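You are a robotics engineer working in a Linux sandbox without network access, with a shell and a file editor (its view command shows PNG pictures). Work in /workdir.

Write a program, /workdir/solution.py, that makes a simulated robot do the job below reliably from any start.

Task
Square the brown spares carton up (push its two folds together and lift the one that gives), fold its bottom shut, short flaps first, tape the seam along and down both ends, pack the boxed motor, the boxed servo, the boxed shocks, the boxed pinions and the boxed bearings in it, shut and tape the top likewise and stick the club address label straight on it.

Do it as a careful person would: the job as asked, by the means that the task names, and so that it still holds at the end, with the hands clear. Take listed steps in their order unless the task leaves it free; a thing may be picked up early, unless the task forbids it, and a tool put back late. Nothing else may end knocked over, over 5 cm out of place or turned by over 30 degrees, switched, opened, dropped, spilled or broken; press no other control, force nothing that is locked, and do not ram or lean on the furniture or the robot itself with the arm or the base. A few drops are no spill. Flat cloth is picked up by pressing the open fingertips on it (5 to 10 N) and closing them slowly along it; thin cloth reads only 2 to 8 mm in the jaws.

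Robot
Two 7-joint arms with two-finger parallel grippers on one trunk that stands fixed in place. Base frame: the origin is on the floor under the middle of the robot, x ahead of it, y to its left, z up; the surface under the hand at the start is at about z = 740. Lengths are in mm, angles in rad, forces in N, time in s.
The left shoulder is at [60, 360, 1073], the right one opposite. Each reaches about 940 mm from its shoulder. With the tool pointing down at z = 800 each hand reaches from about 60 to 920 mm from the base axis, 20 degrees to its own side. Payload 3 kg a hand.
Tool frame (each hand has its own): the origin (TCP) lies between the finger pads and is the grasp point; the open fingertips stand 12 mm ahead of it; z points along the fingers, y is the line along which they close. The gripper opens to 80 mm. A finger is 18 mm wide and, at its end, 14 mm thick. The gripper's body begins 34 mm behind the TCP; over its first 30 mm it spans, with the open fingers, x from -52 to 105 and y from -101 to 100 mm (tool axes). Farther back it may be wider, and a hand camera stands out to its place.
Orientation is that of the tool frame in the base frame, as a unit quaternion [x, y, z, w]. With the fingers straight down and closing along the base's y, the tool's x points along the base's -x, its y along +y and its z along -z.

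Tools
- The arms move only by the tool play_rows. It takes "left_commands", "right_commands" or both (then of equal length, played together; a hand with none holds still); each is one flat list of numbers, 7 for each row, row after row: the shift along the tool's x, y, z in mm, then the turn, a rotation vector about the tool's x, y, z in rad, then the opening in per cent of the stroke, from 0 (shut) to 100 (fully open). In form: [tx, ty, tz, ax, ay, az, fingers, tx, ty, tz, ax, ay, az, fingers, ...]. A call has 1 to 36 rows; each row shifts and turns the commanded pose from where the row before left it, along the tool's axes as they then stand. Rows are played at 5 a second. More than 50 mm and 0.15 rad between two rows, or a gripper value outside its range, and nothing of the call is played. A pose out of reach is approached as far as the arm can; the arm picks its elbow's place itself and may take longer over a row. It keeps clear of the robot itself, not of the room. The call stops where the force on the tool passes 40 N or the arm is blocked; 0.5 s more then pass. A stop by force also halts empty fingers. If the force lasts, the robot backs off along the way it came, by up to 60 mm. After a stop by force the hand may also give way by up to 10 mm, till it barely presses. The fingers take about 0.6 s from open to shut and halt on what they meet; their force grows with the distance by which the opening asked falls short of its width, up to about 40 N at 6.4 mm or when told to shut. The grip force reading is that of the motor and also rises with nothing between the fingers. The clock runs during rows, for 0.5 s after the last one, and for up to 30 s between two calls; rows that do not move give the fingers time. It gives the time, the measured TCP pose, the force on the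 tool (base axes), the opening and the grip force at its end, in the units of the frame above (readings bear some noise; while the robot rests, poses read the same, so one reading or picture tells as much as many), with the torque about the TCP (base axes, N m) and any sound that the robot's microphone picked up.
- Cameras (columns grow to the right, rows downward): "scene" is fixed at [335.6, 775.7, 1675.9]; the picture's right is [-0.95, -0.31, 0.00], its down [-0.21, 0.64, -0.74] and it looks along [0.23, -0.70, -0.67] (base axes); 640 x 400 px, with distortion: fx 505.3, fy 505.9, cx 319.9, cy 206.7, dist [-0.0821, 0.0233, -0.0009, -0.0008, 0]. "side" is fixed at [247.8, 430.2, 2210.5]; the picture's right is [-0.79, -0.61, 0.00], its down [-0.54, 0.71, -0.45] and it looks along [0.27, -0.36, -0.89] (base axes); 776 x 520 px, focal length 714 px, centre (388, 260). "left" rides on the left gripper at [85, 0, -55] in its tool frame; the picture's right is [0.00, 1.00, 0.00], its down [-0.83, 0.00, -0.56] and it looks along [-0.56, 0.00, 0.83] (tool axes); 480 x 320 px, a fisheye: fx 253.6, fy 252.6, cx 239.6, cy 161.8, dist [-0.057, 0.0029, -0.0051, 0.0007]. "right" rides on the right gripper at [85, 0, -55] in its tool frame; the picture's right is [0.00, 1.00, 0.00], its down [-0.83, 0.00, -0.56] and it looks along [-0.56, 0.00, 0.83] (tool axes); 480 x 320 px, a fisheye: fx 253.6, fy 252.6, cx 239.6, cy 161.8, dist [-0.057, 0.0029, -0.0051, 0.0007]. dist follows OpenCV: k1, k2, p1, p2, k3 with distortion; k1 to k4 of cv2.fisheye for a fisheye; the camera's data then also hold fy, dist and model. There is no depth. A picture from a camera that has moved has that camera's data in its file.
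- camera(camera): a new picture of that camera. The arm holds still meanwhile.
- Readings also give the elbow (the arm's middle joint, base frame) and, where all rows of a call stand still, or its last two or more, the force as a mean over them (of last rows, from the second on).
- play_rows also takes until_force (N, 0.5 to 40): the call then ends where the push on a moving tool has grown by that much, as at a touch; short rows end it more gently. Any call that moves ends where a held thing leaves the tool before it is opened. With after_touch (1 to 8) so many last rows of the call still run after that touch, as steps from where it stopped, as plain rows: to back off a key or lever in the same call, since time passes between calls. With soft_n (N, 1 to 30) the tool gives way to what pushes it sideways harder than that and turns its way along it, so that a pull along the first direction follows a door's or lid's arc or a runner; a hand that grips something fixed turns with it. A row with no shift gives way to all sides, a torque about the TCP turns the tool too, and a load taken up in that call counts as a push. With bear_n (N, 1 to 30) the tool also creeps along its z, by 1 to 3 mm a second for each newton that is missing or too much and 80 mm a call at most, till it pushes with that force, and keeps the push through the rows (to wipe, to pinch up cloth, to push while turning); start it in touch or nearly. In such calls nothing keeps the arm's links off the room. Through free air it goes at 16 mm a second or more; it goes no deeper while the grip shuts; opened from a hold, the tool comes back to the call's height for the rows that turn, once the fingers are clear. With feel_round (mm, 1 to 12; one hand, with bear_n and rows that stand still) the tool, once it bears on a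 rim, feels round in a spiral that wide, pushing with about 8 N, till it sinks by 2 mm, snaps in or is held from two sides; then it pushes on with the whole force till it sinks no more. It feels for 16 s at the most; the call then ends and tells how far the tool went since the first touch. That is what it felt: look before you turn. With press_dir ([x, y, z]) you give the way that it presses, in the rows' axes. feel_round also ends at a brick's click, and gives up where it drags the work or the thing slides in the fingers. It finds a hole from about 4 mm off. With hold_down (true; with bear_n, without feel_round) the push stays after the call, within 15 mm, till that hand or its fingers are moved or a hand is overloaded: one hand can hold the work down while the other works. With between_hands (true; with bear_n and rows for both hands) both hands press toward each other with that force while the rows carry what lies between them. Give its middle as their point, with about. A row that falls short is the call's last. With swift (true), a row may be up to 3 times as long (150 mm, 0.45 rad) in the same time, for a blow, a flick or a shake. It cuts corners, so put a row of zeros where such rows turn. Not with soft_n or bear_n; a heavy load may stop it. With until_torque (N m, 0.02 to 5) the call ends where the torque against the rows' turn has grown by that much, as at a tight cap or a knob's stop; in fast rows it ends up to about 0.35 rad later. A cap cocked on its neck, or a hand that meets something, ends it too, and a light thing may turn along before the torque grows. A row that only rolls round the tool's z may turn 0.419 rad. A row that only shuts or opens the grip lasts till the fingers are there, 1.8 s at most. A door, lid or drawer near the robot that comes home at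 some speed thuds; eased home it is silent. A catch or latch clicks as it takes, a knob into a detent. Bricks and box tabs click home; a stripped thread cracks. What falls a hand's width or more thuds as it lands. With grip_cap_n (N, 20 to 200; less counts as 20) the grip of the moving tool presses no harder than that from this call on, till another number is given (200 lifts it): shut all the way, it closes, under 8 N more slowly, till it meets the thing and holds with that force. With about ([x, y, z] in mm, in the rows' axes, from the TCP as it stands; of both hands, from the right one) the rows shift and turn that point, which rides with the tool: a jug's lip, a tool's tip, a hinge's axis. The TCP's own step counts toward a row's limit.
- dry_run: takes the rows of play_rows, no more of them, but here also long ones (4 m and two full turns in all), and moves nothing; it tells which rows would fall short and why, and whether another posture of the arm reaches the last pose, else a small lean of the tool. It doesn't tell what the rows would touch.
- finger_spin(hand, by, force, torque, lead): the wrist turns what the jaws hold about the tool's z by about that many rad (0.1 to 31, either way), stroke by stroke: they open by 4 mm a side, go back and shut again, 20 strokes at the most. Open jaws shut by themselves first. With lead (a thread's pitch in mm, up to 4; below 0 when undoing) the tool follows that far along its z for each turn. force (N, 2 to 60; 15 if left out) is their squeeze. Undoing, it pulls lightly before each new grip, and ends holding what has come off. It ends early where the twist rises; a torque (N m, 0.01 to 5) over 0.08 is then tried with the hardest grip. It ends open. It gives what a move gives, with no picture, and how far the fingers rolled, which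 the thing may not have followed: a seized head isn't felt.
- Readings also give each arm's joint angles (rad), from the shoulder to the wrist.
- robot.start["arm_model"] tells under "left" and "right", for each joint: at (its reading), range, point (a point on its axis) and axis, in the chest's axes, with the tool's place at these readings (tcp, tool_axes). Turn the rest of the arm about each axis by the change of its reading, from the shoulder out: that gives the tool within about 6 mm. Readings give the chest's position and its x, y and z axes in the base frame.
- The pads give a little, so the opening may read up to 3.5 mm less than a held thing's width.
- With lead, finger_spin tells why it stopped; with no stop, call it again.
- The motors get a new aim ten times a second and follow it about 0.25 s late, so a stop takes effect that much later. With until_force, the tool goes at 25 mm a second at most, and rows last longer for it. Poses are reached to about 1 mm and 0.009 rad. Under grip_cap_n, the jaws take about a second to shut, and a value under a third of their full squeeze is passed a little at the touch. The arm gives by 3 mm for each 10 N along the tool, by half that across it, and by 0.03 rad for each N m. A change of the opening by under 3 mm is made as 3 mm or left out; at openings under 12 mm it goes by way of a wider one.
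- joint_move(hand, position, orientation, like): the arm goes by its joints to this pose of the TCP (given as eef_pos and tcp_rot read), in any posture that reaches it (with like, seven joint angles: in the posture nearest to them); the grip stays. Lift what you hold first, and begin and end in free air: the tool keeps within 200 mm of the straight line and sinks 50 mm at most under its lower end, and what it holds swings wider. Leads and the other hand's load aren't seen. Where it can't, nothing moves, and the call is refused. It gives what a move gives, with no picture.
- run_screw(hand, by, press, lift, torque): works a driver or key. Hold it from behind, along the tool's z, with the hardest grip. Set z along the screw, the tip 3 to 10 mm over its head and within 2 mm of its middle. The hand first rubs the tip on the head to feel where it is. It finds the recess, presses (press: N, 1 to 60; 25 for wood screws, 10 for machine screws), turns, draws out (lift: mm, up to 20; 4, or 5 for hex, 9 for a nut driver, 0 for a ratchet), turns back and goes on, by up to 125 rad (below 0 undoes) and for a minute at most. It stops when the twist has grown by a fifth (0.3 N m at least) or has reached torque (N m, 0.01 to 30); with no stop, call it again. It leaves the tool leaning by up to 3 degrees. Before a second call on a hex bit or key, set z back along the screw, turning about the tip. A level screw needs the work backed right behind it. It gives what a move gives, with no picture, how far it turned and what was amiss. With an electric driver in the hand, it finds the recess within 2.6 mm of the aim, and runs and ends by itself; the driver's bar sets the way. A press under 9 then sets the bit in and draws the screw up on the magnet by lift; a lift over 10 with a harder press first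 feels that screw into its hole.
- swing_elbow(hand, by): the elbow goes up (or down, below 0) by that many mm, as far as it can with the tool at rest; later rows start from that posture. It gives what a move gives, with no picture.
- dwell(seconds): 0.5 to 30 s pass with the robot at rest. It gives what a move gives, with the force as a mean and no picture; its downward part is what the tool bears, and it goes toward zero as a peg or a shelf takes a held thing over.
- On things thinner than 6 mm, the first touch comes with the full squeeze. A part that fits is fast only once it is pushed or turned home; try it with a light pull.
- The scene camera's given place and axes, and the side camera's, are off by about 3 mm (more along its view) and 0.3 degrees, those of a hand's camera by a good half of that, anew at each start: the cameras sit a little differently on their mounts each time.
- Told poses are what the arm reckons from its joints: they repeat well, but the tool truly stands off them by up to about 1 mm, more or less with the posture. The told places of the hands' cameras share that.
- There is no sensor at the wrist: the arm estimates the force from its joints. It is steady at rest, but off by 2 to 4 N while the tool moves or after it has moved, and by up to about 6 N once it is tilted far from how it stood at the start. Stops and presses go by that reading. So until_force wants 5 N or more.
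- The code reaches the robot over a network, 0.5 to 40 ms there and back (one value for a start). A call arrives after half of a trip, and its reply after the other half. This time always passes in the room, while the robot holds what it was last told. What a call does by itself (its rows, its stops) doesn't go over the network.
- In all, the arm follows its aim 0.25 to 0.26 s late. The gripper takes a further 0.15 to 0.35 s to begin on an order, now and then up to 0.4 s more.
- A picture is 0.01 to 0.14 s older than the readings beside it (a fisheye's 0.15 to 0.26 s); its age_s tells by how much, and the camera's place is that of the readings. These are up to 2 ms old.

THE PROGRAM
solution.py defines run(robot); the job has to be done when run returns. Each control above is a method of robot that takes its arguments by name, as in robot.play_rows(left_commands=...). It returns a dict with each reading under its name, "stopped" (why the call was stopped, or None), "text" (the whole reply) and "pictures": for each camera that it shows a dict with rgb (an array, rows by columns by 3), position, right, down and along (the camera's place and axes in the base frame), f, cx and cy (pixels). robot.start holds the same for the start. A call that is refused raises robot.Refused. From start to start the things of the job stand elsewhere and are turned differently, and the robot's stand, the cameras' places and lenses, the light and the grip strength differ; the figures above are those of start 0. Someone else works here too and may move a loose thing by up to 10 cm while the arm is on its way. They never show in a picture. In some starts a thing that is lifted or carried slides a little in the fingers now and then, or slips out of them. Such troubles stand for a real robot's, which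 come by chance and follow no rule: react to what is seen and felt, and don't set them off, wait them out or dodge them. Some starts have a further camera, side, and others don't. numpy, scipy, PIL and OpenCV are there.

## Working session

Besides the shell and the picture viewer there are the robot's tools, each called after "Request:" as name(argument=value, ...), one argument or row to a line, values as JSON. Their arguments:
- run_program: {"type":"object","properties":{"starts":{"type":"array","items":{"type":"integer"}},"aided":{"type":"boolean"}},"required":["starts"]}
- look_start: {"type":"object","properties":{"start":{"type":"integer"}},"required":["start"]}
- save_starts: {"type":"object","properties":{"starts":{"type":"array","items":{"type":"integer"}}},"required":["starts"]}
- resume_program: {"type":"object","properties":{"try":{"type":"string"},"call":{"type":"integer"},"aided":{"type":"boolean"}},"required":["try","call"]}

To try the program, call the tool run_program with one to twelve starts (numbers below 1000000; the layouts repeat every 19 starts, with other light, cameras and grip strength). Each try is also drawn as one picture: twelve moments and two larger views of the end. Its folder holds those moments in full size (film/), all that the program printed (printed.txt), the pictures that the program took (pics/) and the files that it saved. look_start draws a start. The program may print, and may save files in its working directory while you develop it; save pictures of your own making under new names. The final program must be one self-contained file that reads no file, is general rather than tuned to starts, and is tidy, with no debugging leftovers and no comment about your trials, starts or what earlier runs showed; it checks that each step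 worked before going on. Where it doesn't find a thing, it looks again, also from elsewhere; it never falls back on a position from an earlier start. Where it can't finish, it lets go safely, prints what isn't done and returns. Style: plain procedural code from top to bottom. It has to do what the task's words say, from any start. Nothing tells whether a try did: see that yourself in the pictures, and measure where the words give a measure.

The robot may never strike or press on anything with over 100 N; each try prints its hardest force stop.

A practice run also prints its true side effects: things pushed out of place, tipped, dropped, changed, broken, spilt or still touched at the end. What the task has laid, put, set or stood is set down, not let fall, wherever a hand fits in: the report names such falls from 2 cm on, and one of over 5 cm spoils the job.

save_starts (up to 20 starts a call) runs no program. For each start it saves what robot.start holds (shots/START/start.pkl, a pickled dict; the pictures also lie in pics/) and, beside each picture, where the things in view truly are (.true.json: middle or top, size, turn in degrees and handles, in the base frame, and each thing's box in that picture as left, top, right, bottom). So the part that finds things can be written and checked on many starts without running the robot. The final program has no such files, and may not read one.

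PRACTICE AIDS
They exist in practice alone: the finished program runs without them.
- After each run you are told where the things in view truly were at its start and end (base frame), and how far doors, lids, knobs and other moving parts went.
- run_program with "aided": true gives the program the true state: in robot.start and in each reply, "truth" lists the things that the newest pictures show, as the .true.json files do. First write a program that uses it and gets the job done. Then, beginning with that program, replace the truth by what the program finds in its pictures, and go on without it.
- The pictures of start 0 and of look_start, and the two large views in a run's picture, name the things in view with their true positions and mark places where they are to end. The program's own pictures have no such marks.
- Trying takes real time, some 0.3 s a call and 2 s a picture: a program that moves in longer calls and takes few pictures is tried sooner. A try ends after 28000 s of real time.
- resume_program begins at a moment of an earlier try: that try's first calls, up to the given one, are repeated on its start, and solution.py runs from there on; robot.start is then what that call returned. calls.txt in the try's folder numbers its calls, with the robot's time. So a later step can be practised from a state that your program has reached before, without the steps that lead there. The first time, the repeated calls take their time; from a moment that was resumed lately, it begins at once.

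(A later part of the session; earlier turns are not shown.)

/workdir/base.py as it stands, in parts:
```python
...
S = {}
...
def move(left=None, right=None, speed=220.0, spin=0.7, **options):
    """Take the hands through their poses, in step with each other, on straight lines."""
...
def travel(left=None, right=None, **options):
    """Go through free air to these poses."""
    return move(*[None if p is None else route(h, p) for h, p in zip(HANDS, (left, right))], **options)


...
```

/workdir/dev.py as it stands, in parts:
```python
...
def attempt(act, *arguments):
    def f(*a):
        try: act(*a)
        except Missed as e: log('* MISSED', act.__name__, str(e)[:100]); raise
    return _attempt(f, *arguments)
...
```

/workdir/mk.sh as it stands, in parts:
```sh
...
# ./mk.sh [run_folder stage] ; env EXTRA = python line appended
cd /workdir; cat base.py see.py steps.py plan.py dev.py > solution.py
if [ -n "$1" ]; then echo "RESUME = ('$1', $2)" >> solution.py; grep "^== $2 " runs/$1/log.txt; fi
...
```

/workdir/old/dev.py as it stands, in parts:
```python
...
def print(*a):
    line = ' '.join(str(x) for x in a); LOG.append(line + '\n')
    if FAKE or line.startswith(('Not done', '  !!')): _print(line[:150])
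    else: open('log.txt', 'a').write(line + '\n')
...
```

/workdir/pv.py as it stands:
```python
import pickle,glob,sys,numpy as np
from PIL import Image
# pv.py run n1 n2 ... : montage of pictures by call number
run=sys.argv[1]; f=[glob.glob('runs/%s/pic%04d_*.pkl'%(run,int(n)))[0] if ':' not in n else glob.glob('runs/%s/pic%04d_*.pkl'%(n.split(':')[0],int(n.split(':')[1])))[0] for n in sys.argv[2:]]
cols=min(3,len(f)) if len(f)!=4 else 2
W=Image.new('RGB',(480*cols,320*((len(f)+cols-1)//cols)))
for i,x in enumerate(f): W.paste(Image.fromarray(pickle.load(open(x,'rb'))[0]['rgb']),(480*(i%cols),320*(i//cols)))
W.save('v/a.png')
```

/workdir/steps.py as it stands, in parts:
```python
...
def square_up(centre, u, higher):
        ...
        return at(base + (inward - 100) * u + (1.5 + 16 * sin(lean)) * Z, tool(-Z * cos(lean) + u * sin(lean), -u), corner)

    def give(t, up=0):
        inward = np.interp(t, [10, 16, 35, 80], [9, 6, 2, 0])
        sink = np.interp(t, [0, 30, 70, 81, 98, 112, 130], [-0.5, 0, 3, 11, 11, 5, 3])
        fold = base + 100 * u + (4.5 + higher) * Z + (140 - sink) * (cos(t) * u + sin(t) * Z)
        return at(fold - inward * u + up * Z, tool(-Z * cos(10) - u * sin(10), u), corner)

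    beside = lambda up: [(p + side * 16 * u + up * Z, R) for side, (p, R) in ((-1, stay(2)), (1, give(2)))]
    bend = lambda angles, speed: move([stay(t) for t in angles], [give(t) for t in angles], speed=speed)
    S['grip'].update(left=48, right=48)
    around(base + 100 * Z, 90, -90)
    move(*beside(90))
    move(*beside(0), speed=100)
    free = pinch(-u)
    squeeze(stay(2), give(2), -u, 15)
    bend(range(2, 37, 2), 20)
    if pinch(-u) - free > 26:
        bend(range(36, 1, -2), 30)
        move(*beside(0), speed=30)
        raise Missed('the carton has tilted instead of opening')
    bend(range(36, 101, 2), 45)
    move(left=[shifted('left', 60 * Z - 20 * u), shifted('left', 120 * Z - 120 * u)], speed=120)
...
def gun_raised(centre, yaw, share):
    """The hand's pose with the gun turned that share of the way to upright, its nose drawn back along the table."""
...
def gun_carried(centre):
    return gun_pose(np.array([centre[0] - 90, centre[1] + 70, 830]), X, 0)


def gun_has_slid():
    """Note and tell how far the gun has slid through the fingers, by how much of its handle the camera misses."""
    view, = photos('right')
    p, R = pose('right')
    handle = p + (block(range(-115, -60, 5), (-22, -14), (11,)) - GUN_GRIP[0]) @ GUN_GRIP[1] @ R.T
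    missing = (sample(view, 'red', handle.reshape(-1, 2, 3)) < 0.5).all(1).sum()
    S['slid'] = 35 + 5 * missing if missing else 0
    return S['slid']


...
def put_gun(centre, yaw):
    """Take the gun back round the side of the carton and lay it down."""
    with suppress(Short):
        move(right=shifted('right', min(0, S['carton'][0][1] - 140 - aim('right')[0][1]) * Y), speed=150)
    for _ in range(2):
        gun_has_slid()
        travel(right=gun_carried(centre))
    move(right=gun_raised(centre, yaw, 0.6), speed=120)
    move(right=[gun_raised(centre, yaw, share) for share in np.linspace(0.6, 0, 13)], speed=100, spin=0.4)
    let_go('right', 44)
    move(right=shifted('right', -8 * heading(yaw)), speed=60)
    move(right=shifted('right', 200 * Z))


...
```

```bash
cd /workdir && ls runs/099_start205/pic02*right* | tr '\n' ' '; awk '/^== 6/,/^== 7/' runs/099_start205/log.txt | cut -c1-110 | head -24; python3 pv.py 099_start205 218 257 260 269 284 301
```

```text
runs/099_start205/pic0200_right.pkl runs/099_start205/pic0215_right.pkl runs/099_start205/pic0257_right.pkl runs/099_start205/pic0260_right.pkl runs/099_start205/pic0269_right.pkl runs/099_start205/pic0272_right.pkl runs/099_start205/pic0281_right.pkl runs/099_start205/pic0284_right.pkl runs/099_start205/pic0297_right.pkl == 6 tape the bottom call 197  12:29:01
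 198 f:1 L1,-2,1 w80.1 R-2,3,-2 w80.1  
 199 photos_from:5 L1,-2,1 w80.1 R-1,3,-2 w80.1  
* red tape gun [ 647. -368.] 13 0.87 [1] err None
 201 hold_shut:4 L1,0,1 w80.1 R-2,2,-2 w80.1  
 202 hold_shut:8 L0,-1,3 w80.1 R-2,2,-1 w80.1  
 203 hold_shut:8 L0,-2,4 w64.1 R-2,2,-1 w80.1  
 204 hold_shut:8 L0,0,6 w51.8 R-2,2,-1 w80.1  
 205 hold_shut:8 L1,0,22 w50.7 R-2,2,-1 w80.1  
 206 take_gun:6 L1,-1,23 w50.7 R-2,2,0 w44.0  
 207 take_gun:7 L2,-1,22 w50.7 R-3,2,1 w44.0  
 208 take_gun:8 L2,0,23 w50.7 R-1,2,-1 w44.0  
 209 take_gun:9 L2,-1,22 w50.7 R-3,2,-1 w44.0  
 210 take_gun:10 L2,-1,22 w50.7 R-5,3,1 w22.1  
 211 take_gun:11 L2,0,22 w51.0 R0,4,-6 w21.8  
 212 take_gun:12 L2,0,23 w51.0 R5,2,-7 w21.8  
 213 tape:8 L0,-1,23 w51.0 R3,2,-8 w21.8  
 214 gun_has_slid:2 L0,-1,22 w51.0 R3,2,-8 w21.8  
 216 tape:11 L0,-1,23 w51.0 R3,2,-8 w21.8  
 217 rips:3 L1,-1,22 w51.0 R5,2,-8 w21.8  
 218 rips:3 L1,-1,22 w51.0 R4,2,-8 w21.8  
 219 rips:3 L0,-1,23 w51.0 R6,1,-7 w21.8  
 220 rips:3 L-1,0,22 w51.0 R8,2,-7 w22.1  heard: rip
 221 rips:3 L-1,0,22 w51.0 R8,2,-7 w22.1  Traceback (most recent call last):
  File "/workdir/pv.py", line 4, in <module>
    run=sys.argv[1]; f=[glob.glob('runs/%s/pic%04d_*.pkl'%(run,int(n)))[0] if ':' not in n else glob.glob('runs/%s/pic%04d_*.pkl'%(n.split(':')[0],int(n.split(':')[1])))[0] for n in sys.argv[2:]]
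                        ~~~~~~~~~~~~~~~~~~~~~~~~~~~~~~~~~~~~~~~~~~~~~~~^^^
IndexError: list index out of range
```

```bash
cd /workdir && python3 pv.py 099_start205 200 215 257 260 272 284
```

```text
(no output)
```

View /workdir/v/a.png

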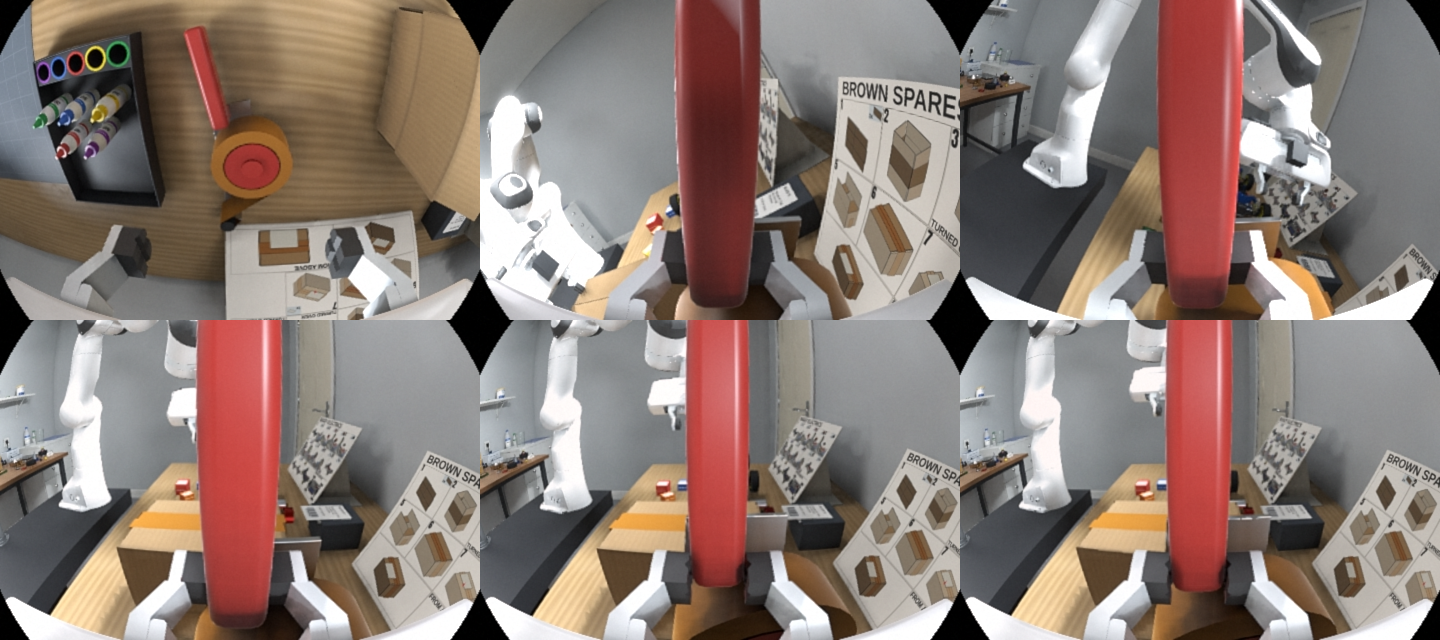

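```bash
cd /workdir && mkdir -p old/v099 && cp base.py see.py steps.py plan.py dev.py old/v099/ && python3 - <<'E'
s=open('steps.py').read()
s=s.replace('''    """Take the gun back round the side of the carton and lay it down."""
''','''    """Take the gun back round the side of the carton and lay it down; farther left if the hand has slid to where it needs more room."""
''')
s=s.replace('''        travel(right=gun_carried(centre))
    move(right=gun_raised(centre, yaw, 0.6), speed=120)
    move(right=[gun_raised(centre, yaw, share) for share in np.linspace(0.6, 0, 13)], speed=100, spin=0.4)
''','''        travel(right=gun_carried(centre))
    centre = S['home'] + 38 * Y if S['slid'] else centre
    move(right=gun_raised(centre, yaw, 0.6), speed=120)
    move(right=[gun_raised(centre, yaw, share) for share in np.linspace(0.6, 0.1, 11)], speed=100, spin=0.4)
    move(right=gun_raised(centre, yaw, 0), speed=25, until_force=15)
''')
s=s.replace("side * 16 * u + up * Z","side * 19 * u + up * Z")
s=s.replace('''    move(*beside(0), speed=100)
''','''    move(*beside(15), speed=100)
    move(*beside(0), speed=30)
''')
open('steps.py','w').write(s)
E
diff old/v099/steps.py steps.py; cat mk.sh
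```

```text
91c91
<     beside = lambda up: [(p + side * 16 * u + up * Z, R) for side, (p, R) in ((-1, stay(2)), (1, give(2)))]
---
>     beside = lambda up: [(p + side * 19 * u + up * Z, R) for side, (p, R) in ((-1, stay(2)), (1, give(2)))]
96c96,97
<     move(*beside(0), speed=100)
---
>     move(*beside(15), speed=100)
>     move(*beside(0), speed=30)
263c264
<     """Take the gun back round the side of the carton and lay it down."""
---
>     """Take the gun back round the side of the carton and lay it down; farther left if the hand has slid to where it needs more room."""
268a270
>     centre = S['home'] + 38 * Y if S['slid'] else centre
270c272,273
<     move(right=[gun_raised(centre, yaw, share) for share in np.linspace(0.6, 0, 13)], speed=100, spin=0.4)
---
>     move(right=[gun_raised(centre, yaw, share) for share in np.linspace(0.6, 0.1, 11)], speed=100, spin=0.4)
>     move(right=gun_raised(centre, yaw, 0), speed=25, until_force=15)
#!/bin/bash
# ./mk.sh [run_folder stage] ; env EXTRA = python line appended
cd /workdir; cat base.py see.py steps.py plan.py dev.py > solution.py
if [ -n "$1" ]; then echo "RESUME = ('$1', $2)" >> solution.py; grep "^== $2 " runs/$1/log.txt; fi
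echo "$EXTRA" >> solution.py
python3 -m py_compile solution.py
```

```bash
cd /workdir && EXTRA="STOP = 12" ./mk.sh 099_start197 11; ls runs/099_start197 | grep -v -E '^(pic0|fit|state)'
```

```text
== 11 tape the top call 637  13:19:01
calls.txt
film
film.png
log.txt
pics
printed.txt
solution.py
```

Request:
resume_program(
  try="099_start197",
  call=637,
)

```text
start 197: the program ran to its end; ended at 1378 s after 82 calls; force stops 0; side effects: boxed motor was let fall 2 cm into its place; boxed bearings was let fall 2 cm into its place; picture: runs/100_start197/film.png
truly, at the start (base frame, mm): brown spares carton middle [607.0, -143.0, 742.0], turned -76.0 degrees; boxed motor middle [498.0, 145.0, 760.0], turned -74.0 degrees; brown spares carton inside top [563.0, -153.0, 813.0], turned -76.0 degrees; boxed servo middle [676.0, 45.0, 753.0], turned 9.0 degrees; boxed shocks middle [709.0, 120.0, 751.0], turned -93.0 degrees; boxed pinions middle [523.0, 13.0, 750.0], turned -152.0 degrees; boxed bearings middle [799.0, -31.0, 752.0], turned 171.0 degrees; club address label middle [816.0, 144.0, 815.0], turned -94.0 degrees; brown spares carton back bottom flap middle [557.0, -299.0, 751.0], turned to 0.0 degrees (shut 90.0, open 0.0); brown spares carton right bottom flap middle [568.0, -327.0, 744.0], turned to -0.0 degrees (shut 90.0, open 0.0); brown spares carton back wall middle [640.0, -278.0, 751.0], turned to 178.0 degrees (shut 90.0, open 0.0); red finned motor clamp middle [732.0, 207.0, 757.0], turned -90.0 degrees; red tape gun middle [674.0, -448.0, 769.0], turned 10.0 degrees; brown spares carton front bottom flap middle [523.0, -163.0, 742.0], turned to 0.0 degrees (shut 90.0, open 0.0); blue battery strap middle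 [598.0, 205.0, 747.0], turned 0.0 degrees; silver buggy motor middle [712.0, 271.0, 758.0], turned 0.0 degrees
truly, at the end (base frame, mm): brown spares carton middle [557.0, -190.0, 792.0], turned -180.0 degrees; boxed motor middle [558.0, -157.0, 765.0], turned -89.0 degrees; brown spares carton inside top [557.0, -118.0, 748.0], turned -180.0 degrees; boxed servo middle [556.0, -103.0, 756.0], turned -89.0 degrees; boxed shocks middle [555.0, -102.0, 780.0], turned -90.0 degrees; boxed pinions middle [557.0, -155.0, 795.0], turned 180.0 degrees; boxed bearings middle [556.0, -99.0, 803.0], turned -179.0 degrees; club address label middle [816.0, 144.0, 815.0], turned -94.0 degrees; rear left buggy wheel middle [533.0, 365.0, 802.0], turned to -0.0 degrees (shut 0.0, open 360.0); brown spares carton back top flap middle [555.0, -82.0, 843.0], turned to 90.3 degrees (shut 90.0, open 0.0); yellow capped oil middle [586.0, -582.0, 791.0], turned -90.0 degrees; long stick pack middle [578.0, 269.0, 752.0], turned 0.0 degrees; blue battery strap middle [598.0, 205.0, 747.0], turned 0.0 degrees; brown spares carton front top flap middle [557.0, -154.0, 843.0], turned to 90.3 degrees (shut 90.0, open 0.0); brown spares carton back wall middle [555.0, -46.0, 792.0], turned to 90.7 degrees (shut 90.0, open 0.0); brown spares carton right top flap middle [490.0, -118.0, 839.0], turned to 90.0 degrees (shut 90.0, open 0.0)
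truly, parts that move: brown spares carton back bottom flap turns from 90 (shut) to 0 (open) degrees: 0 at the start, -92.4 to 90.3 on the way, 90 at the end; brown spares carton right bottom flap turns from 90 (shut) to 0 (open) degrees: -0 at the start, -0 to 145.8 on the way, 89.7 at the end; brown spares carton back wall turns from 90 (shut) to 0 (open) degrees: 178 at the start, 45.5 to 178 on the way, 90.7 at the end; brown spares carton front bottom flap turns from 90 (shut) to 0 (open) degrees: 0 at the start, -94.6 to 90.3 on the way, 90 at the end; rear right buggy wheel turns from 0 (shut) to 360 (open) degrees: -0 at the start, -0 to -0 on the way, -0 at the end; rear left buggy wheel turns from 0 (shut) to 360 (open) degrees: -0 at the start, -0 to -0 on the way, -0 at the end; brown spares carton left wall turns from 90 (shut) to 0 (open) degrees: 2 at the start, 2 to 98.4 on the way, 89.3 at the end; brown spares carton left top flap turns from 90 (shut) to 0 (open) degrees: 0 at the start, -84.6 to 148.8 on the way, 90 at the end
```

```bash
cd /workdir; grep -E 'put_gun|SLID|gun \[' runs/100_start197/log.txt | cut -c1-200; ls runs/100_start197/pic0*
```

```text
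* red tape gun [ 673. -453.] 10 0.89 [1] err None
 695 put_gun:3 L-2,1,-1 w59.9 R1,0,-4 w21.9  
 698 put_gun:6 L-2,1,-1 w59.9 R-2,-1,-1 w22.4  
* SLID 70
 701 put_gun:6 L-2,0,0 w59.9 R-1,0,-5 w21.9  
 702 put_gun:8 L-2,0,0 w59.9 R1,0,-1 w21.9  
 703 put_gun:9 L-2,1,0 w59.9 R0,0,-1 w21.9  
 704 put_gun:10 L-2,1,0 w59.9 R-3,1,4 w21.9  
 705 put_gun:11 L-2,1,0 w59.9 R1,0,1 w44.0  
 706 put_gun:12 L-2,1,0 w59.9 R1,-1,0 w44.0  
 707 put_gun:13 L-2,1,0 w59.9 R1,-1,-1 w44.0  
* red tape gun [ 687. -412.] 10 0.91 [1] err None
runs/100_start197/pic0640_right.pkl
runs/100_start197/pic0655_right.pkl
runs/100_start197/pic0697_right.pkl
runs/100_start197/pic0700_right.pkl
runs/100_start197/pic0711_left.pkl
runs/100_start197/pic0712_right.pkl
runs/100_start197/pic0717_right.pkl
```

```bash
cd /workdir && for f in $(grep -l SLID runs/*/log.txt); do echo $f $(grep -E 'SLID|red tape gun|MISSED (use_gun|put_gun)' $f | sed -e 's/\* red tape gun//' -e 's/ \[1\] err.*//' -e 's/\* MISSED/M/' | cut -c1-34 | grep -B1 -A3 SLID | tr '\n' '|'); done | cut -c1-330
```

```text
runs/091_start188/log.txt [ 674. -440.] 9 0.9|* SLID 85| [ 694. -437.] 10 0.91| [ 695. -438.] 10 0.91|* SLID 70| [ 707. -435.] 11 0.92|
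runs/099_start196/log.txt [ 718. -368.] 0 0.86|* SLID 85| [ 740. -371.] 0 0.89|
runs/099_start197/log.txt [ 673. -453.] 10 0.88|* SLID 75| [ 681. -455.] 11 0.89|
runs/099_start207/log.txt [ 671. -438.] 9 0.89|* SLID 70|M use_gun the tape gun has slid in|* SLID 70|* SLID 70| [ 683. -435.] 10 0.88| [ 684. -436.] 10 0.88|
runs/100_start197/log.txt [ 673. -453.] 10 0.89|* SLID 70| [ 687. -412.] 10 0.91|
```

```bash
cd /workdir && sed -i "s/S\['slid'\] = 35 + 5 \* missing if missing else 0/S['slid'] = 48 + 5 * missing if missing else 0/" steps.py && grep -n "S\['slid'\] =" steps.py && cat base.py see.py steps.py plan.py > solution.py && python3 -m py_compile solution.py && wc solution.py && python3 -m pyflakes solution.py 2>&1 | head; awk 'length>150' solution.py | wc -l; python3 - <<'E'
import ast,re
src=open('/workdir/solution.py').read()
t=ast.parse(src)
names=[n.name for n in t.body if isinstance(n,ast.FunctionDef)]+[x.id for n in t.body if isinstance(n,ast.Assign) for tt in n.targets for x in ast.walk(tt) if isinstance(x,ast.Name)]
for n in names:
    c=len(re.findall(r'\b'+n+r'\b',src))
    if c<2: print('unused',n)
print(len(names), [n for n in set(names) if names.count(n)>1])
E
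```

```text
244:    S['slid'] = 48 + 5 * missing if missing else 0
250:    S['slid'] = 0
 1534 10086 70372 solution.py
python3.13: No module named pyflakes
2
160 []
```

Request:
run_program(
  starts=[209,210,211,212,213,214],
  aided=false,
)

```text
start 209: the program ran to its end; ended at 1083 s after 578 calls; force stops 0; side effects: boxed motor was let fall 2 cm into its place; boxed servo was let fall 3 cm into its place; picture: runs/101_start209/film.png
truly, at the start (base frame, mm): brown spares carton middle [579.0, -102.0, 742.0], turned -98.0 degrees; boxed motor middle [764.0, 147.0, 760.0], turned 52.0 degrees; brown spares carton inside top [535.0, -96.0, 813.0], turned -98.0 degrees; boxed servo middle [583.0, 72.0, 753.0], turned -121.0 degrees; boxed shocks middle [799.0, -30.0, 751.0], turned -124.0 degrees; boxed pinions middle [690.0, 38.0, 750.0], turned 177.0 degrees; boxed bearings middle [499.0, 125.0, 752.0], turned -94.0 degrees; club address label middle [870.0, 179.0, 815.0], turned -86.0 degrees; brown spares carton back bottom flap middle [475.0, -229.0, 751.0], turned to 0.0 degrees (shut 90.0, open 0.0); brown spares carton right bottom flap middle [475.0, -259.0, 744.0], turned to -0.0 degrees (shut 90.0, open 0.0); brown spares carton back wall middle [560.0, -240.0, 751.0], turned to 178.0 degrees (shut 90.0, open 0.0); brown spares carton right wall middle [556.0, -270.0, 744.0], turned to 2.0 degrees (shut 90.0, open 0.0); blue battery strap middle [648.0, 255.0, 747.0], turned 0.0 degrees; long stick pack middle [628.0, 319.0, 752.0], turned 0.0 degrees; rear left buggy wheel middle [583.0, 415.0, 802.0], turned to -0.0 degrees (shut 0.0, open 360.0); brown spares carton back top flap middle [646.0, -252.0,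 751.0], turned to 0.0 degrees (shut 90.0, open 0.0)
truly, at the end (base frame, mm): brown spares carton middle [546.0, -156.0, 792.0], turned 176.0 degrees; boxed motor middle [548.0, -122.0, 765.0], turned -94.0 degrees; brown spares carton inside top [551.0, -85.0, 748.0], turned 176.0 degrees; boxed servo middle [550.0, -72.0, 756.0], turned -94.0 degrees; boxed shocks middle [548.0, -75.0, 780.0], turned 85.0 degrees; boxed pinions middle [545.0, -127.0, 795.0], turned -5.0 degrees; boxed bearings middle [547.0, -72.0, 803.0], turned -5.0 degrees; club address label middle [555.0, -61.0, 845.0], turned -93.0 degrees; brown spares carton front top flap middle [548.0, -121.0, 843.0], turned to 90.2 degrees (shut 90.0, open 0.0); rear left buggy wheel middle [583.0, 415.0, 802.0], turned to -0.0 degrees (shut 0.0, open 360.0); brown spares carton back top flap middle [550.0, -48.0, 843.0], turned to 90.3 degrees (shut 90.0, open 0.0); brown spares carton back wall middle [553.0, -13.0, 792.0], turned to 91.5 degrees (shut 90.0, open 0.0); long stick pack middle [628.0, 319.0, 752.0], turned 0.0 degrees; brown spares carton right top flap middle [483.0, -79.0, 839.0], turned to 90.0 degrees (shut 90.0, open 0.0); blue battery strap middle [648.0, 255.0, 747.0], turned 0.0 degrees; yellow capped oil middle [636.0, -532.0, 791.0], turned -90.0 degrees
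truly, parts that move: brown spares carton back bottom flap turns from 90 (shut) to 0 (open) degrees: 0 at the start, -93 to 90.3 on the way, 90 at the end; brown spares carton right bottom flap turns from 90 (shut) to 0 (open) degrees: -0 at the start, -0 to 146.8 on the way, 89.7 at the end; brown spares carton back wall turns from 90 (shut) to 0 (open) degrees: 178 at the start, 46.2 to 178 on the way, 91.5 at the end; brown spares carton right wall turns from 90 (shut) to 0 (open) degrees: 2 at the start, 2 to 133.8 on the way, 88.5 at the end; rear left buggy wheel turns from 0 (shut) to 360 (open) degrees: -0 at the start, -0 to -0 on the way, -0 at the end; brown spares carton back top flap turns from 90 (shut) to 0 (open) degrees: 0 at the start, -121.4 to 90.4 on the way, 90.3 at the end; brown spares carton left top flap turns from 90 (shut) to 0 (open) degrees: 0 at the start, -84.1 to 144.3 on the way, 90 at the end; brown spares carton left wall turns from 90 (shut) to 0 (open) degrees: 2 at the start, 2 to 133.8 on the way, 88.5 at the end

start 210: the program ran to its end; ended at 1054 s after 558 calls; force stops 0; side effects: boxed motor was let fall 2 cm into its place; boxed servo was let fall 4 cm into its place; picture: runs/101_start210/film.png
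truly, at the start (base frame, mm): brown spares carton middle [635.0, -105.0, 742.0], turned -107.0 degrees; boxed motor middle [542.0, 87.0, 760.0], turned 178.0 degrees; brown spares carton inside top [593.0, -91.0, 813.0], turned -107.0 degrees; boxed servo middle [447.0, -71.0, 753.0], turned 19.0 degrees; boxed shocks middle [624.0, 132.0, 751.0], turned -9.0 degrees; boxed pinions middle [626.0, 52.0, 750.0], turned -87.0 degrees; boxed bearings middle [703.0, 95.0, 752.0], turned 158.0 degrees; club address label middle [821.0, 106.0, 815.0], turned -69.0 degrees; brown spares carton back bottom flap middle [511.0, -213.0, 751.0], turned to 0.0 degrees (shut 90.0, open 0.0); red finned motor clamp middle [732.0, 207.0, 757.0], turned -90.0 degrees; brown spares carton right bottom flap middle [506.0, -243.0, 744.0], turned to -0.0 degrees (shut 90.0, open 0.0); silver buggy motor middle [712.0, 271.0, 758.0], turned 0.0 degrees; blue battery strap middle [598.0, 205.0, 747.0], turned 0.0 degrees; brown spares carton back wall middle [594.0, -238.0, 751.0], turned to 178.0 degrees (shut 90.0, open 0.0); long stick pack middle [578.0, 269.0, 752.0], turned 0.0 degrees; rear right buggy wheel middle [707.0, 365.0, 802.0], turned to -0.0 degrees (shut 0.0, open 360.0)
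truly, at the end (base frame, mm): brown spares carton middle [555.0, -194.0, 792.0], turned 179.0 degrees; boxed motor middle [555.0, -160.0, 765.0], turned -91.0 degrees; brown spares carton inside top [557.0, -122.0, 748.0], turned 179.0 degrees; boxed servo middle [559.0, -106.0, 756.0], turned 88.0 degrees; boxed shocks middle [558.0, -105.0, 780.0], turned 88.0 degrees; boxed pinions middle [556.0, -160.0, 795.0], turned 179.0 degrees; boxed bearings middle [559.0, -108.0, 803.0], turned 178.0 degrees; club address label middle [554.0, -94.0, 845.0], turned -91.0 degrees; rear left buggy wheel middle [533.0, 365.0, 802.0], turned to -0.0 degrees (shut 0.0, open 360.0); brown spares carton back top flap middle [557.0, -86.0, 843.0], turned to 90.3 degrees (shut 90.0, open 0.0); brown spares carton front top flap middle [556.0, -158.0, 843.0], turned to 90.3 degrees (shut 90.0, open 0.0); long stick pack middle [578.0, 269.0, 752.0], turned 0.0 degrees; blue battery strap middle [598.0, 205.0, 747.0], turned 0.0 degrees; yellow capped oil middle [586.0, -582.0, 791.0], turned -90.0 degrees; brown spares carton back wall middle [558.0, -50.0, 792.0], turned to 90.6 degrees (shut 90.0, open 0.0); brown spares carton right top flap middle [490.0, -120.0, 839.0], turned to 90.0 degrees (shut 90.0, open 0.0)
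truly, parts that move: brown spares carton back bottom flap turns from 90 (shut) to 0 (open) degrees: 0 at the start, -92.7 to 90.4 on the way, 90 at the end; brown spares carton right bottom flap turns from 90 (shut) to 0 (open) degrees: -0 at the start, -0 to 147.9 on the way, 89.7 at the end; brown spares carton back wall turns from 90 (shut) to 0 (open) degrees: 178 at the start, 45.5 to 178 on the way, 90.6 at the end; rear right buggy wheel turns from 0 (shut) to 360 (open) degrees: -0 at the start, -0 to -0 on the way, -0 at the end; rear left buggy wheel turns from 0 (shut) to 360 (open) degrees: -0 at the start, -0 to -0 on the way, -0 at the end; brown spares carton left wall turns from 90 (shut) to 0 (open) degrees: 2 at the start, 2 to 99.2 on the way, 89.4 at the end; brown spares carton left top flap turns from 90 (shut) to 0 (open) degrees: 0 at the start, -84.4 to 150.2 on the way, 90.8 at the end; brown spares carton left bottom flap turns from 90 (shut) to 0 (open) degrees: 0 at the start, 0 to 143 on the way, 89.7 at the end

start 211: the program ran to its end; ended at 1080 s after 553 calls; force stops 0; side effects: boxed motor was let fall 2 cm into its place; boxed servo was let fall 4 cm into its place; boxed shocks was let fall 2 cm into its place; picture: runs/101_start211/film.png
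truly, at the start (base frame, mm): brown spares carton middle [655.0, -77.0, 742.0], turned -65.0 degrees; boxed motor middle [528.0, 184.0, 760.0], turned -124.0 degrees; brown spares carton inside top [614.0, -96.0, 813.0], turned -65.0 degrees; boxed servo middle [663.0, 194.0, 753.0], turned -178.0 degrees; boxed shocks middle [735.0, 174.0, 751.0], turned 165.0 degrees; boxed pinions middle [642.0, 82.0, 750.0], turned -119.0 degrees; boxed bearings middle [776.0, 84.0, 752.0], turned -52.0 degrees; club address label middle [853.0, 205.0, 815.0], turned -99.0 degrees; brown spares carton back bottom flap middle [635.0, -240.0, 751.0], turned to 0.0 degrees (shut 90.0, open 0.0); brown spares carton right bottom flap middle [651.0, -266.0, 744.0], turned to -0.0 degrees (shut 90.0, open 0.0); blue battery strap middle [648.0, 255.0, 747.0], turned 0.0 degrees; long stick pack middle [628.0, 319.0, 752.0], turned 0.0 degrees; brown spares carton back wall middle [713.0, -204.0, 751.0], turned to 178.0 degrees (shut 90.0, open 0.0); rear left buggy wheel middle [583.0, 415.0, 802.0], turned to -0.0 degrees (shut 0.0, open 360.0); brown spares carton front bottom flap middle [576.0, -113.0, 742.0], turned to 0.0 degrees (shut 90.0, open 0.0); brown spares carton right wall middle [726.0, -232.0, 744.0], turned to 2.0 degrees (shut 90.0, open 0.0)
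truly, at the end (base frame, mm): brown spares carton middle [561.0, -143.0, 792.0], turned 179.0 degrees; boxed motor middle [560.0, -107.0, 765.0], turned -89.0 degrees; brown spares carton inside top [562.0, -71.0, 748.0], turned 179.0 degrees; boxed servo middle [562.0, -54.0, 756.0], turned 90.0 degrees; boxed shocks middle [562.0, -55.0, 780.0], turned 90.0 degrees; boxed pinions middle [560.0, -109.0, 795.0], turned -179.0 degrees; boxed bearings middle [561.0, -56.0, 803.0], turned -179.0 degrees; club address label middle [558.0, -46.0, 845.0], turned -89.0 degrees; brown spares carton back top flap middle [560.0, -35.0, 843.0], turned to 90.2 degrees (shut 90.0, open 0.0); rear left buggy wheel middle [583.0, 415.0, 802.0], turned to -0.0 degrees (shut 0.0, open 360.0); brown spares carton front top flap middle [562.0, -107.0, 843.0], turned to 90.2 degrees (shut 90.0, open 0.0); brown spares carton back wall middle [560.0, 1.0, 792.0], turned to 91.1 degrees (shut 90.0, open 0.0); brown spares carton right top flap middle [495.0, -70.0, 839.0], turned to 89.9 degrees (shut 90.0, open 0.0); long stick pack middle [628.0, 319.0, 752.0], turned 0.0 degrees; blue battery strap middle [648.0, 255.0, 747.0], turned 0.0 degrees; yellow capped oil middle [636.0, -532.0, 791.0], turned -90.0 degrees
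truly, parts that move: brown spares carton back bottom flap turns from 90 (shut) to 0 (open) degrees: 0 at the start, -94.3 to 90.3 on the way, 90 at the end; brown spares carton right bottom flap turns from 90 (shut) to 0 (open) degrees: -0 at the start, -0 to 144.3 on the way, 89.7 at the end; brown spares carton back wall turns from 90 (shut) to 0 (open) degrees: 178 at the start, 46.7 to 178 on the way, 91.1 at the end; rear left buggy wheel turns from 0 (shut) to 360 (open) degrees: -0 at the start, -0 to -0 on the way, -0 at the end; brown spares carton front bottom flap turns from 90 (shut) to 0 (open) degrees: 0 at the start, -92.8 to 90.3 on the way, 90 at the end; brown spares carton right wall turns from 90 (shut) to 0 (open) degrees: 2 at the start, 2 to 133.3 on the way, 88.9 at the end; brown spares carton left wall turns from 90 (shut) to 0 (open) degrees: 2 at the start, 2 to 133.3 on the way, 88.9 at the end; brown spares carton left bottom flap turns from 90 (shut) to 0 (open) degrees: 0 at the start, 0 to 143.9 on the way, 89.7 at the end

start 212: the program ran to its end; ended at 1056 s after 571 calls; force stops 0; side effects: boxed servo was let fall 4 cm into its place; picture: runs/101_start212/film.png
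truly, at the start (base frame, mm): brown spares carton middle [704.0, -37.0, 742.0], turned -72.0 degrees; boxed motor middle [558.0, 111.0, 760.0], turned -130.0 degrees; brown spares carton inside top [662.0, -51.0, 813.0], turned -72.0 degrees; boxed servo middle [643.0, 198.0, 753.0], turned -155.0 degrees; boxed shocks middle [727.0, 207.0, 751.0], turned -70.0 degrees; boxed pinions middle [810.0, 234.0, 750.0], turned -40.0 degrees; boxed bearings middle [758.0, 112.0, 752.0], turned 106.0 degrees; club address label middle [931.0, 237.0, 815.0], turned -117.0 degrees; brown spares carton back bottom flap middle [665.0, -197.0, 751.0], turned to 0.0 degrees (shut 90.0, open 0.0); brown spares carton back wall middle [747.0, -170.0, 751.0], turned to 178.0 degrees (shut 90.0, open 0.0); red tape gun middle [774.0, -337.0, 769.0], turned 9.0 degrees; yellow capped oil middle [686.0, -482.0, 791.0], turned -90.0 degrees; brown spares carton front bottom flap middle [622.0, -64.0, 742.0], turned to 0.0 degrees (shut 90.0, open 0.0); rear left buggy wheel middle [633.0, 465.0, 802.0], turned to -0.0 degrees (shut 0.0, open 360.0); brown spares carton left bottom flap middle [616.0, -34.0, 748.0], turned to 0.0 degrees (shut 90.0, open 0.0); brown spares carton back top flap middle [829.0, -144.0, 751.0], turned to 0.0 degrees (shut 90.0, open 0.0)
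truly, at the end (base frame, mm): brown spares carton middle [563.0, -143.0, 792.0], turned -180.0 degrees; brown spares carton inside top [562.0, -71.0, 748.0], turned -180.0 degrees; boxed pinions middle [564.0, -116.0, 795.0], turned 180.0 degrees; club address label middle [562.0, -43.0, 845.0], turned -90.0 degrees; orange towel middle [457.0, -509.0, 760.0], its own corners [[472.0, -516.0, 743.0], [547.0, -444.0, 743.0], [494.0, -435.0, 775.0], [480.0, -663.0, 759.0]], 29% lying open; brown spares carton front top flap middle [563.0, -107.0, 843.0], turned to 90.3 degrees (shut 90.0, open 0.0); brown spares carton back top flap middle [562.0, -35.0, 843.0], turned to 90.2 degrees (shut 90.0, open 0.0); brown spares carton back wall middle [561.0, 1.0, 792.0], turned to 90.4 degrees (shut 90.0, open 0.0); brown spares carton right top flap middle [496.0, -71.0, 839.0], turned to 89.9 degrees (shut 90.0, open 0.0); yellow capped oil middle [686.0, -482.0, 791.0], turned -90.0 degrees; rear left buggy wheel middle [633.0, 465.0, 802.0], turned to -0.0 degrees (shut 0.0, open 360.0); brown spares carton left top flap middle [628.0, -71.0, 839.0], turned to 89.9 degrees (shut 90.0, open 0.0); blue capped oil middle [686.0, -538.0, 791.0], turned -90.0 degrees; brown spares carton right wall middle [460.0, -71.0, 792.0], turned to 89.6 degrees (shut 90.0, open 0.0); blue battery strap middle [698.0, 305.0, 747.0], turned 0.0 degrees; long stick pack middle [678.0, 369.0, 752.0], turned 0.0 degrees
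truly, parts that move: brown spares carton back bottom flap turns from 90 (shut) to 0 (open) degrees: 0 at the start, -92.5 to 90.3 on the way, 90 at the end; brown spares carton back wall turns from 90 (shut) to 0 (open) degrees: 178 at the start, 46.4 to 178 on the way, 90.4 at the end; brown spares carton front bottom flap turns from 90 (shut) to 0 (open) degrees: 0 at the start, -93.5 to 90.3 on the way, 90 at the end; rear left buggy wheel turns from 0 (shut) to 360 (open) degrees: -0 at the start, -0 to -0 on the way, -0 at the end; brown spares carton left bottom flap turns from 90 (shut) to 0 (open) degrees: 0 at the start, 0 to 141.2 on the way, 89.7 at the end; brown spares carton back top flap turns from 90 (shut) to 0 (open) degrees: 0 at the start, -118.5 to 90.4 on the way, 90.2 at the end; brown spares carton left wall turns from 90 (shut) to 0 (open) degrees: 2 at the start, 2 to 133.6 on the way, 89.6 at the end; brown spares carton left top flap turns from 90 (shut) to 0 (open) degrees: 0 at the start, -84.4 to 148.1 on the way, 89.9 at the end

start 213: the program ran to its end; ended at 1736 s after 1074 calls; force stops 0; side effects: none; picture: runs/101_start213/film.png
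truly, at the start (base frame, mm): boxed motor middle [716.0, 96.0, 760.0], turned -164.0 degrees; brown spares carton inside top [510.0, -172.0, 813.0], turned -148.0 degrees; boxed servo middle [504.0, 136.0, 753.0], turned 171.0 degrees; boxed shocks middle [737.0, -131.0, 751.0], turned 163.0 degrees; boxed pinions middle [615.0, -50.0, 750.0], turned 137.0 degrees; boxed bearings middle [468.0, -43.0, 752.0], turned 70.0 degrees; club address label middle [824.0, 111.0, 815.0], turned -72.0 degrees; brown spares carton back top flap middle [462.0, -357.0, 751.0], turned to 0.0 degrees (shut 90.0, open 0.0); brown spares carton back wall middle [416.0, -285.0, 751.0], turned to 178.0 degrees (shut 90.0, open 0.0); brown spares carton right top flap middle [435.0, -370.0, 744.0], turned to -0.0 degrees (shut 90.0, open 0.0); brown spares carton right wall middle [391.0, -301.0, 744.0], turned to 2.0 degrees (shut 90.0, open 0.0); brown spares carton front top flap middle [581.0, -282.0, 742.0], turned to 0.0 degrees (shut 90.0, open 0.0); brown spares carton back bottom flap middle [370.0, -212.0, 751.0], turned to 0.0 degrees (shut 90.0, open 0.0); brown spares carton left top flap middle [604.0, -263.0, 748.0], turned to 0.0 degrees (shut 90.0, open 0.0); brown spares carton left wall middle [560.0, -193.0, 748.0], turned to 2.0 degrees (shut 90.0, open 0.0); brown spares carton right bottom flap middle [347.0, -231.0, 744.0], turned to -0.0 degrees (shut 90.0, open 0.0)
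truly, at the end (base frame, mm): brown spares carton middle [558.0, -217.0, 792.0], turned -177.0 degrees; boxed motor middle [493.0, 78.0, 760.0], turned -115.0 degrees; brown spares carton inside top [555.0, -145.0, 748.0], turned -177.0 degrees; boxed servo middle [461.0, 233.0, 753.0], turned 44.0 degrees; boxed shocks middle [362.0, 152.0, 751.0], turned 180.0 degrees; boxed pinions middle [431.0, 164.0, 750.0], turned 89.0 degrees; boxed bearings middle [369.0, 74.0, 752.0], turned -90.0 degrees; club address label middle [824.0, 111.0, 815.0], turned -72.0 degrees; brown spares carton front top flap middle [560.0, -251.0, 854.0], turned to -72.8 degrees (shut 90.0, open 0.0); brown spares carton back top flap middle [548.0, -40.0, 855.0], turned to -70.1 degrees (shut 90.0, open 0.0); brown spares carton right top flap middle [426.0, -152.0, 863.0], turned to -47.3 degrees (shut 90.0, open 0.0); yellow capped oil middle [586.0, -582.0, 791.0], turned -90.0 degrees; blue battery strap middle [598.0, 205.0, 747.0], turned 0.0 degrees; long stick pack middle [578.0, 269.0, 752.0], turned 0.0 degrees; brown spares carton back wall middle [549.0, -74.0, 792.0], turned to 91.2 degrees (shut 90.0, open 0.0); red tape gun middle [678.0, -450.0, 769.0], turned 10.0 degrees
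truly, parts that move: brown spares carton back top flap turns from 90 (shut) to 0 (open) degrees: 0 at the start, -118.2 to 1 on the way, -70.1 at the end; brown spares carton back wall turns from 90 (shut) to 0 (open) degrees: 178 at the start, 45.9 to 178 on the way, 91.2 at the end; brown spares carton right top flap turns from 90 (shut) to 0 (open) degrees: -0 at the start, -81.9 to 0.1 on the way, -47.3 at the end; brown spares carton right wall turns from 90 (shut) to 0 (open) degrees: 2 at the start, 2 to 134.1 on the way, 88.8 at the end; brown spares carton front top flap turns from 90 (shut) to 0 (open) degrees: 0 at the start, -123.1 to 1.3 on the way, -72.8 at the end; brown spares carton back bottom flap turns from 90 (shut) to 0 (open) degrees: 0 at the start, -92.6 to 90.3 on the way, 90 at the end; brown spares carton left top flap turns from 90 (shut) to 0 (open) degrees: 0 at the start, -84.6 to 0 on the way, -48.8 at the end; brown spares carton left wall turns from 90 (shut) to 0 (open) degrees: 2 at the start, 2 to 134.1 on the way, 88.8 at the end
Stopped: the boxed motor is not packed. Not done: pack the boxes, fold the top, tape the top, stick the label on.

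start 214: the program ran to its end; ended at 1218 s after 628 calls; force stops 0; side effects: boxed servo was let fall 4 cm into its place; picture: runs/101_start214/film.png
truly, at the start (base frame, mm): brown spares carton middle [615.0, -85.0, 742.0], turned -156.0 degrees; boxed motor middle [590.0, 178.0, 760.0], turned 47.0 degrees; brown spares carton inside top [597.0, -45.0, 813.0], turned -156.0 degrees; boxed servo middle [493.0, 48.0, 753.0], turned -78.0 degrees; boxed shocks middle [732.0, 63.0, 751.0], turned 36.0 degrees; boxed pinions middle [610.0, 102.0, 750.0], turned -93.0 degrees; boxed bearings middle [410.0, 19.0, 752.0], turned -55.0 degrees; club address label middle [817.0, 186.0, 815.0], turned -97.0 degrees; brown spares carton back top flap middle [522.0, -221.0, 751.0], turned to 0.0 degrees (shut 90.0, open 0.0); brown spares carton back wall middle [487.0, -142.0, 751.0], turned to 178.0 degrees (shut 90.0, open 0.0); brown spares carton front top flap middle [650.0, -165.0, 742.0], turned to 0.0 degrees (shut 90.0, open 0.0); brown spares carton back bottom flap middle [452.0, -63.0, 751.0], turned to 0.0 degrees (shut 90.0, open 0.0); brown spares carton left top flap middle [676.0, -149.0, 748.0], turned to 0.0 degrees (shut 90.0, open 0.0); brown spares carton left wall middle [643.0, -73.0, 748.0], turned to 2.0 degrees (shut 90.0, open 0.0); red tape gun middle [636.0, -353.0, 769.0], turned 14.0 degrees; brown spares carton front bottom flap middle [581.0, -6.0, 742.0], turned to 0.0 degrees (shut 90.0, open 0.0)
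truly, at the end (base frame, mm): brown spares carton middle [552.0, -150.0, 792.0], turned 178.0 degrees; boxed motor middle [553.0, -116.0, 765.0], turned 89.0 degrees; brown spares carton inside top [555.0, -78.0, 748.0], turned 178.0 degrees; boxed servo middle [553.0, -63.0, 756.0], turned -92.0 degrees; boxed shocks middle [554.0, -62.0, 780.0], turned 88.0 degrees; boxed pinions middle [554.0, -118.0, 795.0], turned -2.0 degrees; boxed bearings middle [553.0, -64.0, 803.0], turned -2.0 degrees; club address label middle [557.0, -51.0, 845.0], turned -92.0 degrees; rear left buggy wheel middle [533.0, 415.0, 802.0], turned to -0.0 degrees (shut 0.0, open 360.0); brown spares carton front top flap middle [553.0, -114.0, 843.0], turned to 90.3 degrees (shut 90.0, open 0.0); long stick pack middle [578.0, 319.0, 752.0], turned 0.0 degrees; blue battery strap middle [598.0, 255.0, 747.0], turned 0.0 degrees; yellow capped oil middle [586.0, -532.0, 791.0], turned -90.0 degrees; brown spares carton back top flap middle [553.0, -42.0, 843.0], turned to 90.3 degrees (shut 90.0, open 0.0); red tape gun middle [637.0, -319.0, 769.0], turned -1.0 degrees; brown spares carton right top flap middle [487.0, -75.0, 839.0], turned to 90.0 degrees (shut 90.0, open 0.0)
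truly, parts that move: brown spares carton back top flap turns from 90 (shut) to 0 (open) degrees: 0 at the start, -117.9 to 90.4 on the way, 90.3 at the end; brown spares carton back wall turns from 90 (shut) to 0 (open) degrees: 178 at the start, 46.4 to 178 on the way, 91.5 at the end; brown spares carton front top flap turns from 90 (shut) to 0 (open) degrees: 0 at the start, -126.4 to 90.4 on the way, 90.3 at the end; brown spares carton back bottom flap turns from 90 (shut) to 0 (open) degrees: 0 at the start, -91.8 to 90.3 on the way, 90 at the end; brown spares carton left top flap turns from 90 (shut) to 0 (open) degrees: 0 at the start, -84.7 to 144.2 on the way, 90 at the end; brown spares carton left wall turns from 90 (shut) to 0 (open) degrees: 2 at the start, 2 to 133.6 on the way, 88.5 at the end; brown spares carton front bottom flap turns from 90 (shut) to 0 (open) degrees: 0 at the start, -93.9 to 90.3 on the way, 90 at the end; rear left buggy wheel turns from 0 (shut) to 360 (open) degrees: -0 at the start, -0 to -0 on the way, -0 at the end
```

View /workdir/runs/101_start213/film.png

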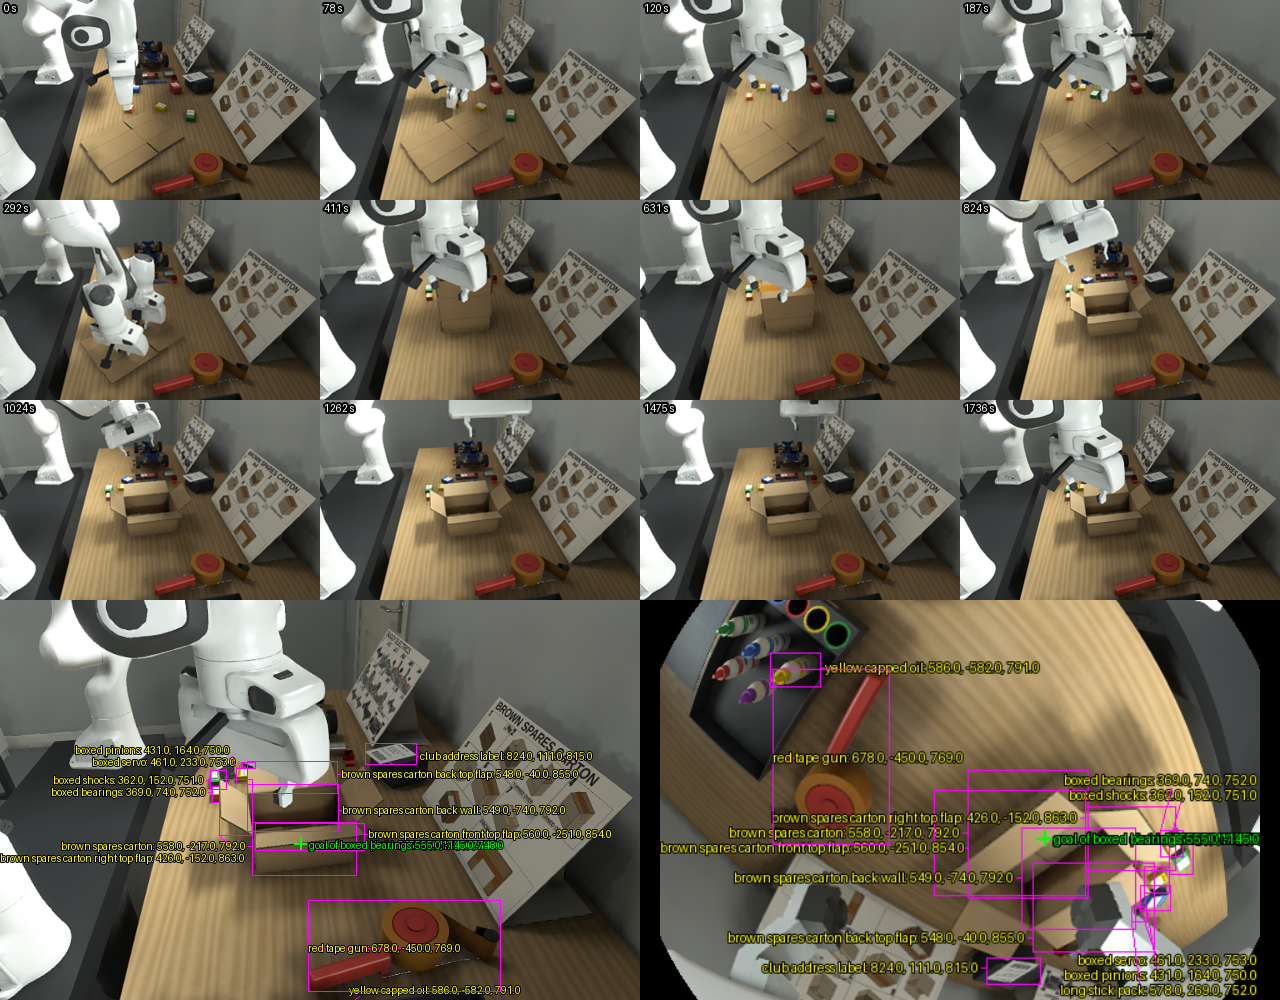

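```bash
cd /workdir; ls runs/101_start213/pics | wc -l; ls runs/101_start213/pics | head -12; head -12 runs/101_start213/calls.txt | cut -c1-300; grep -n -i -E 'stop|reach' runs/101_start213/calls.txt | head -20 | cut -c1-300
```

```text
630
000_left.json
000_left.png
000_right.json
000_right.png
000_scene.json
000_scene.png
000_side.json
000_side.png
005_left.json
005_left.png
006_right.json
006_right.png
1 1.1 s play_rows
2 4.1 s play_rows
3 5.1 s dwell
4 5.1 s camera
5 5.2 s camera
6 8.2 s play_rows
7 9.2 s dwell
8 9.2 s camera
9 9.3 s camera
10 41.3 s play_rows
11 43.0 s play_rows
12 44.0 s play_rows
```

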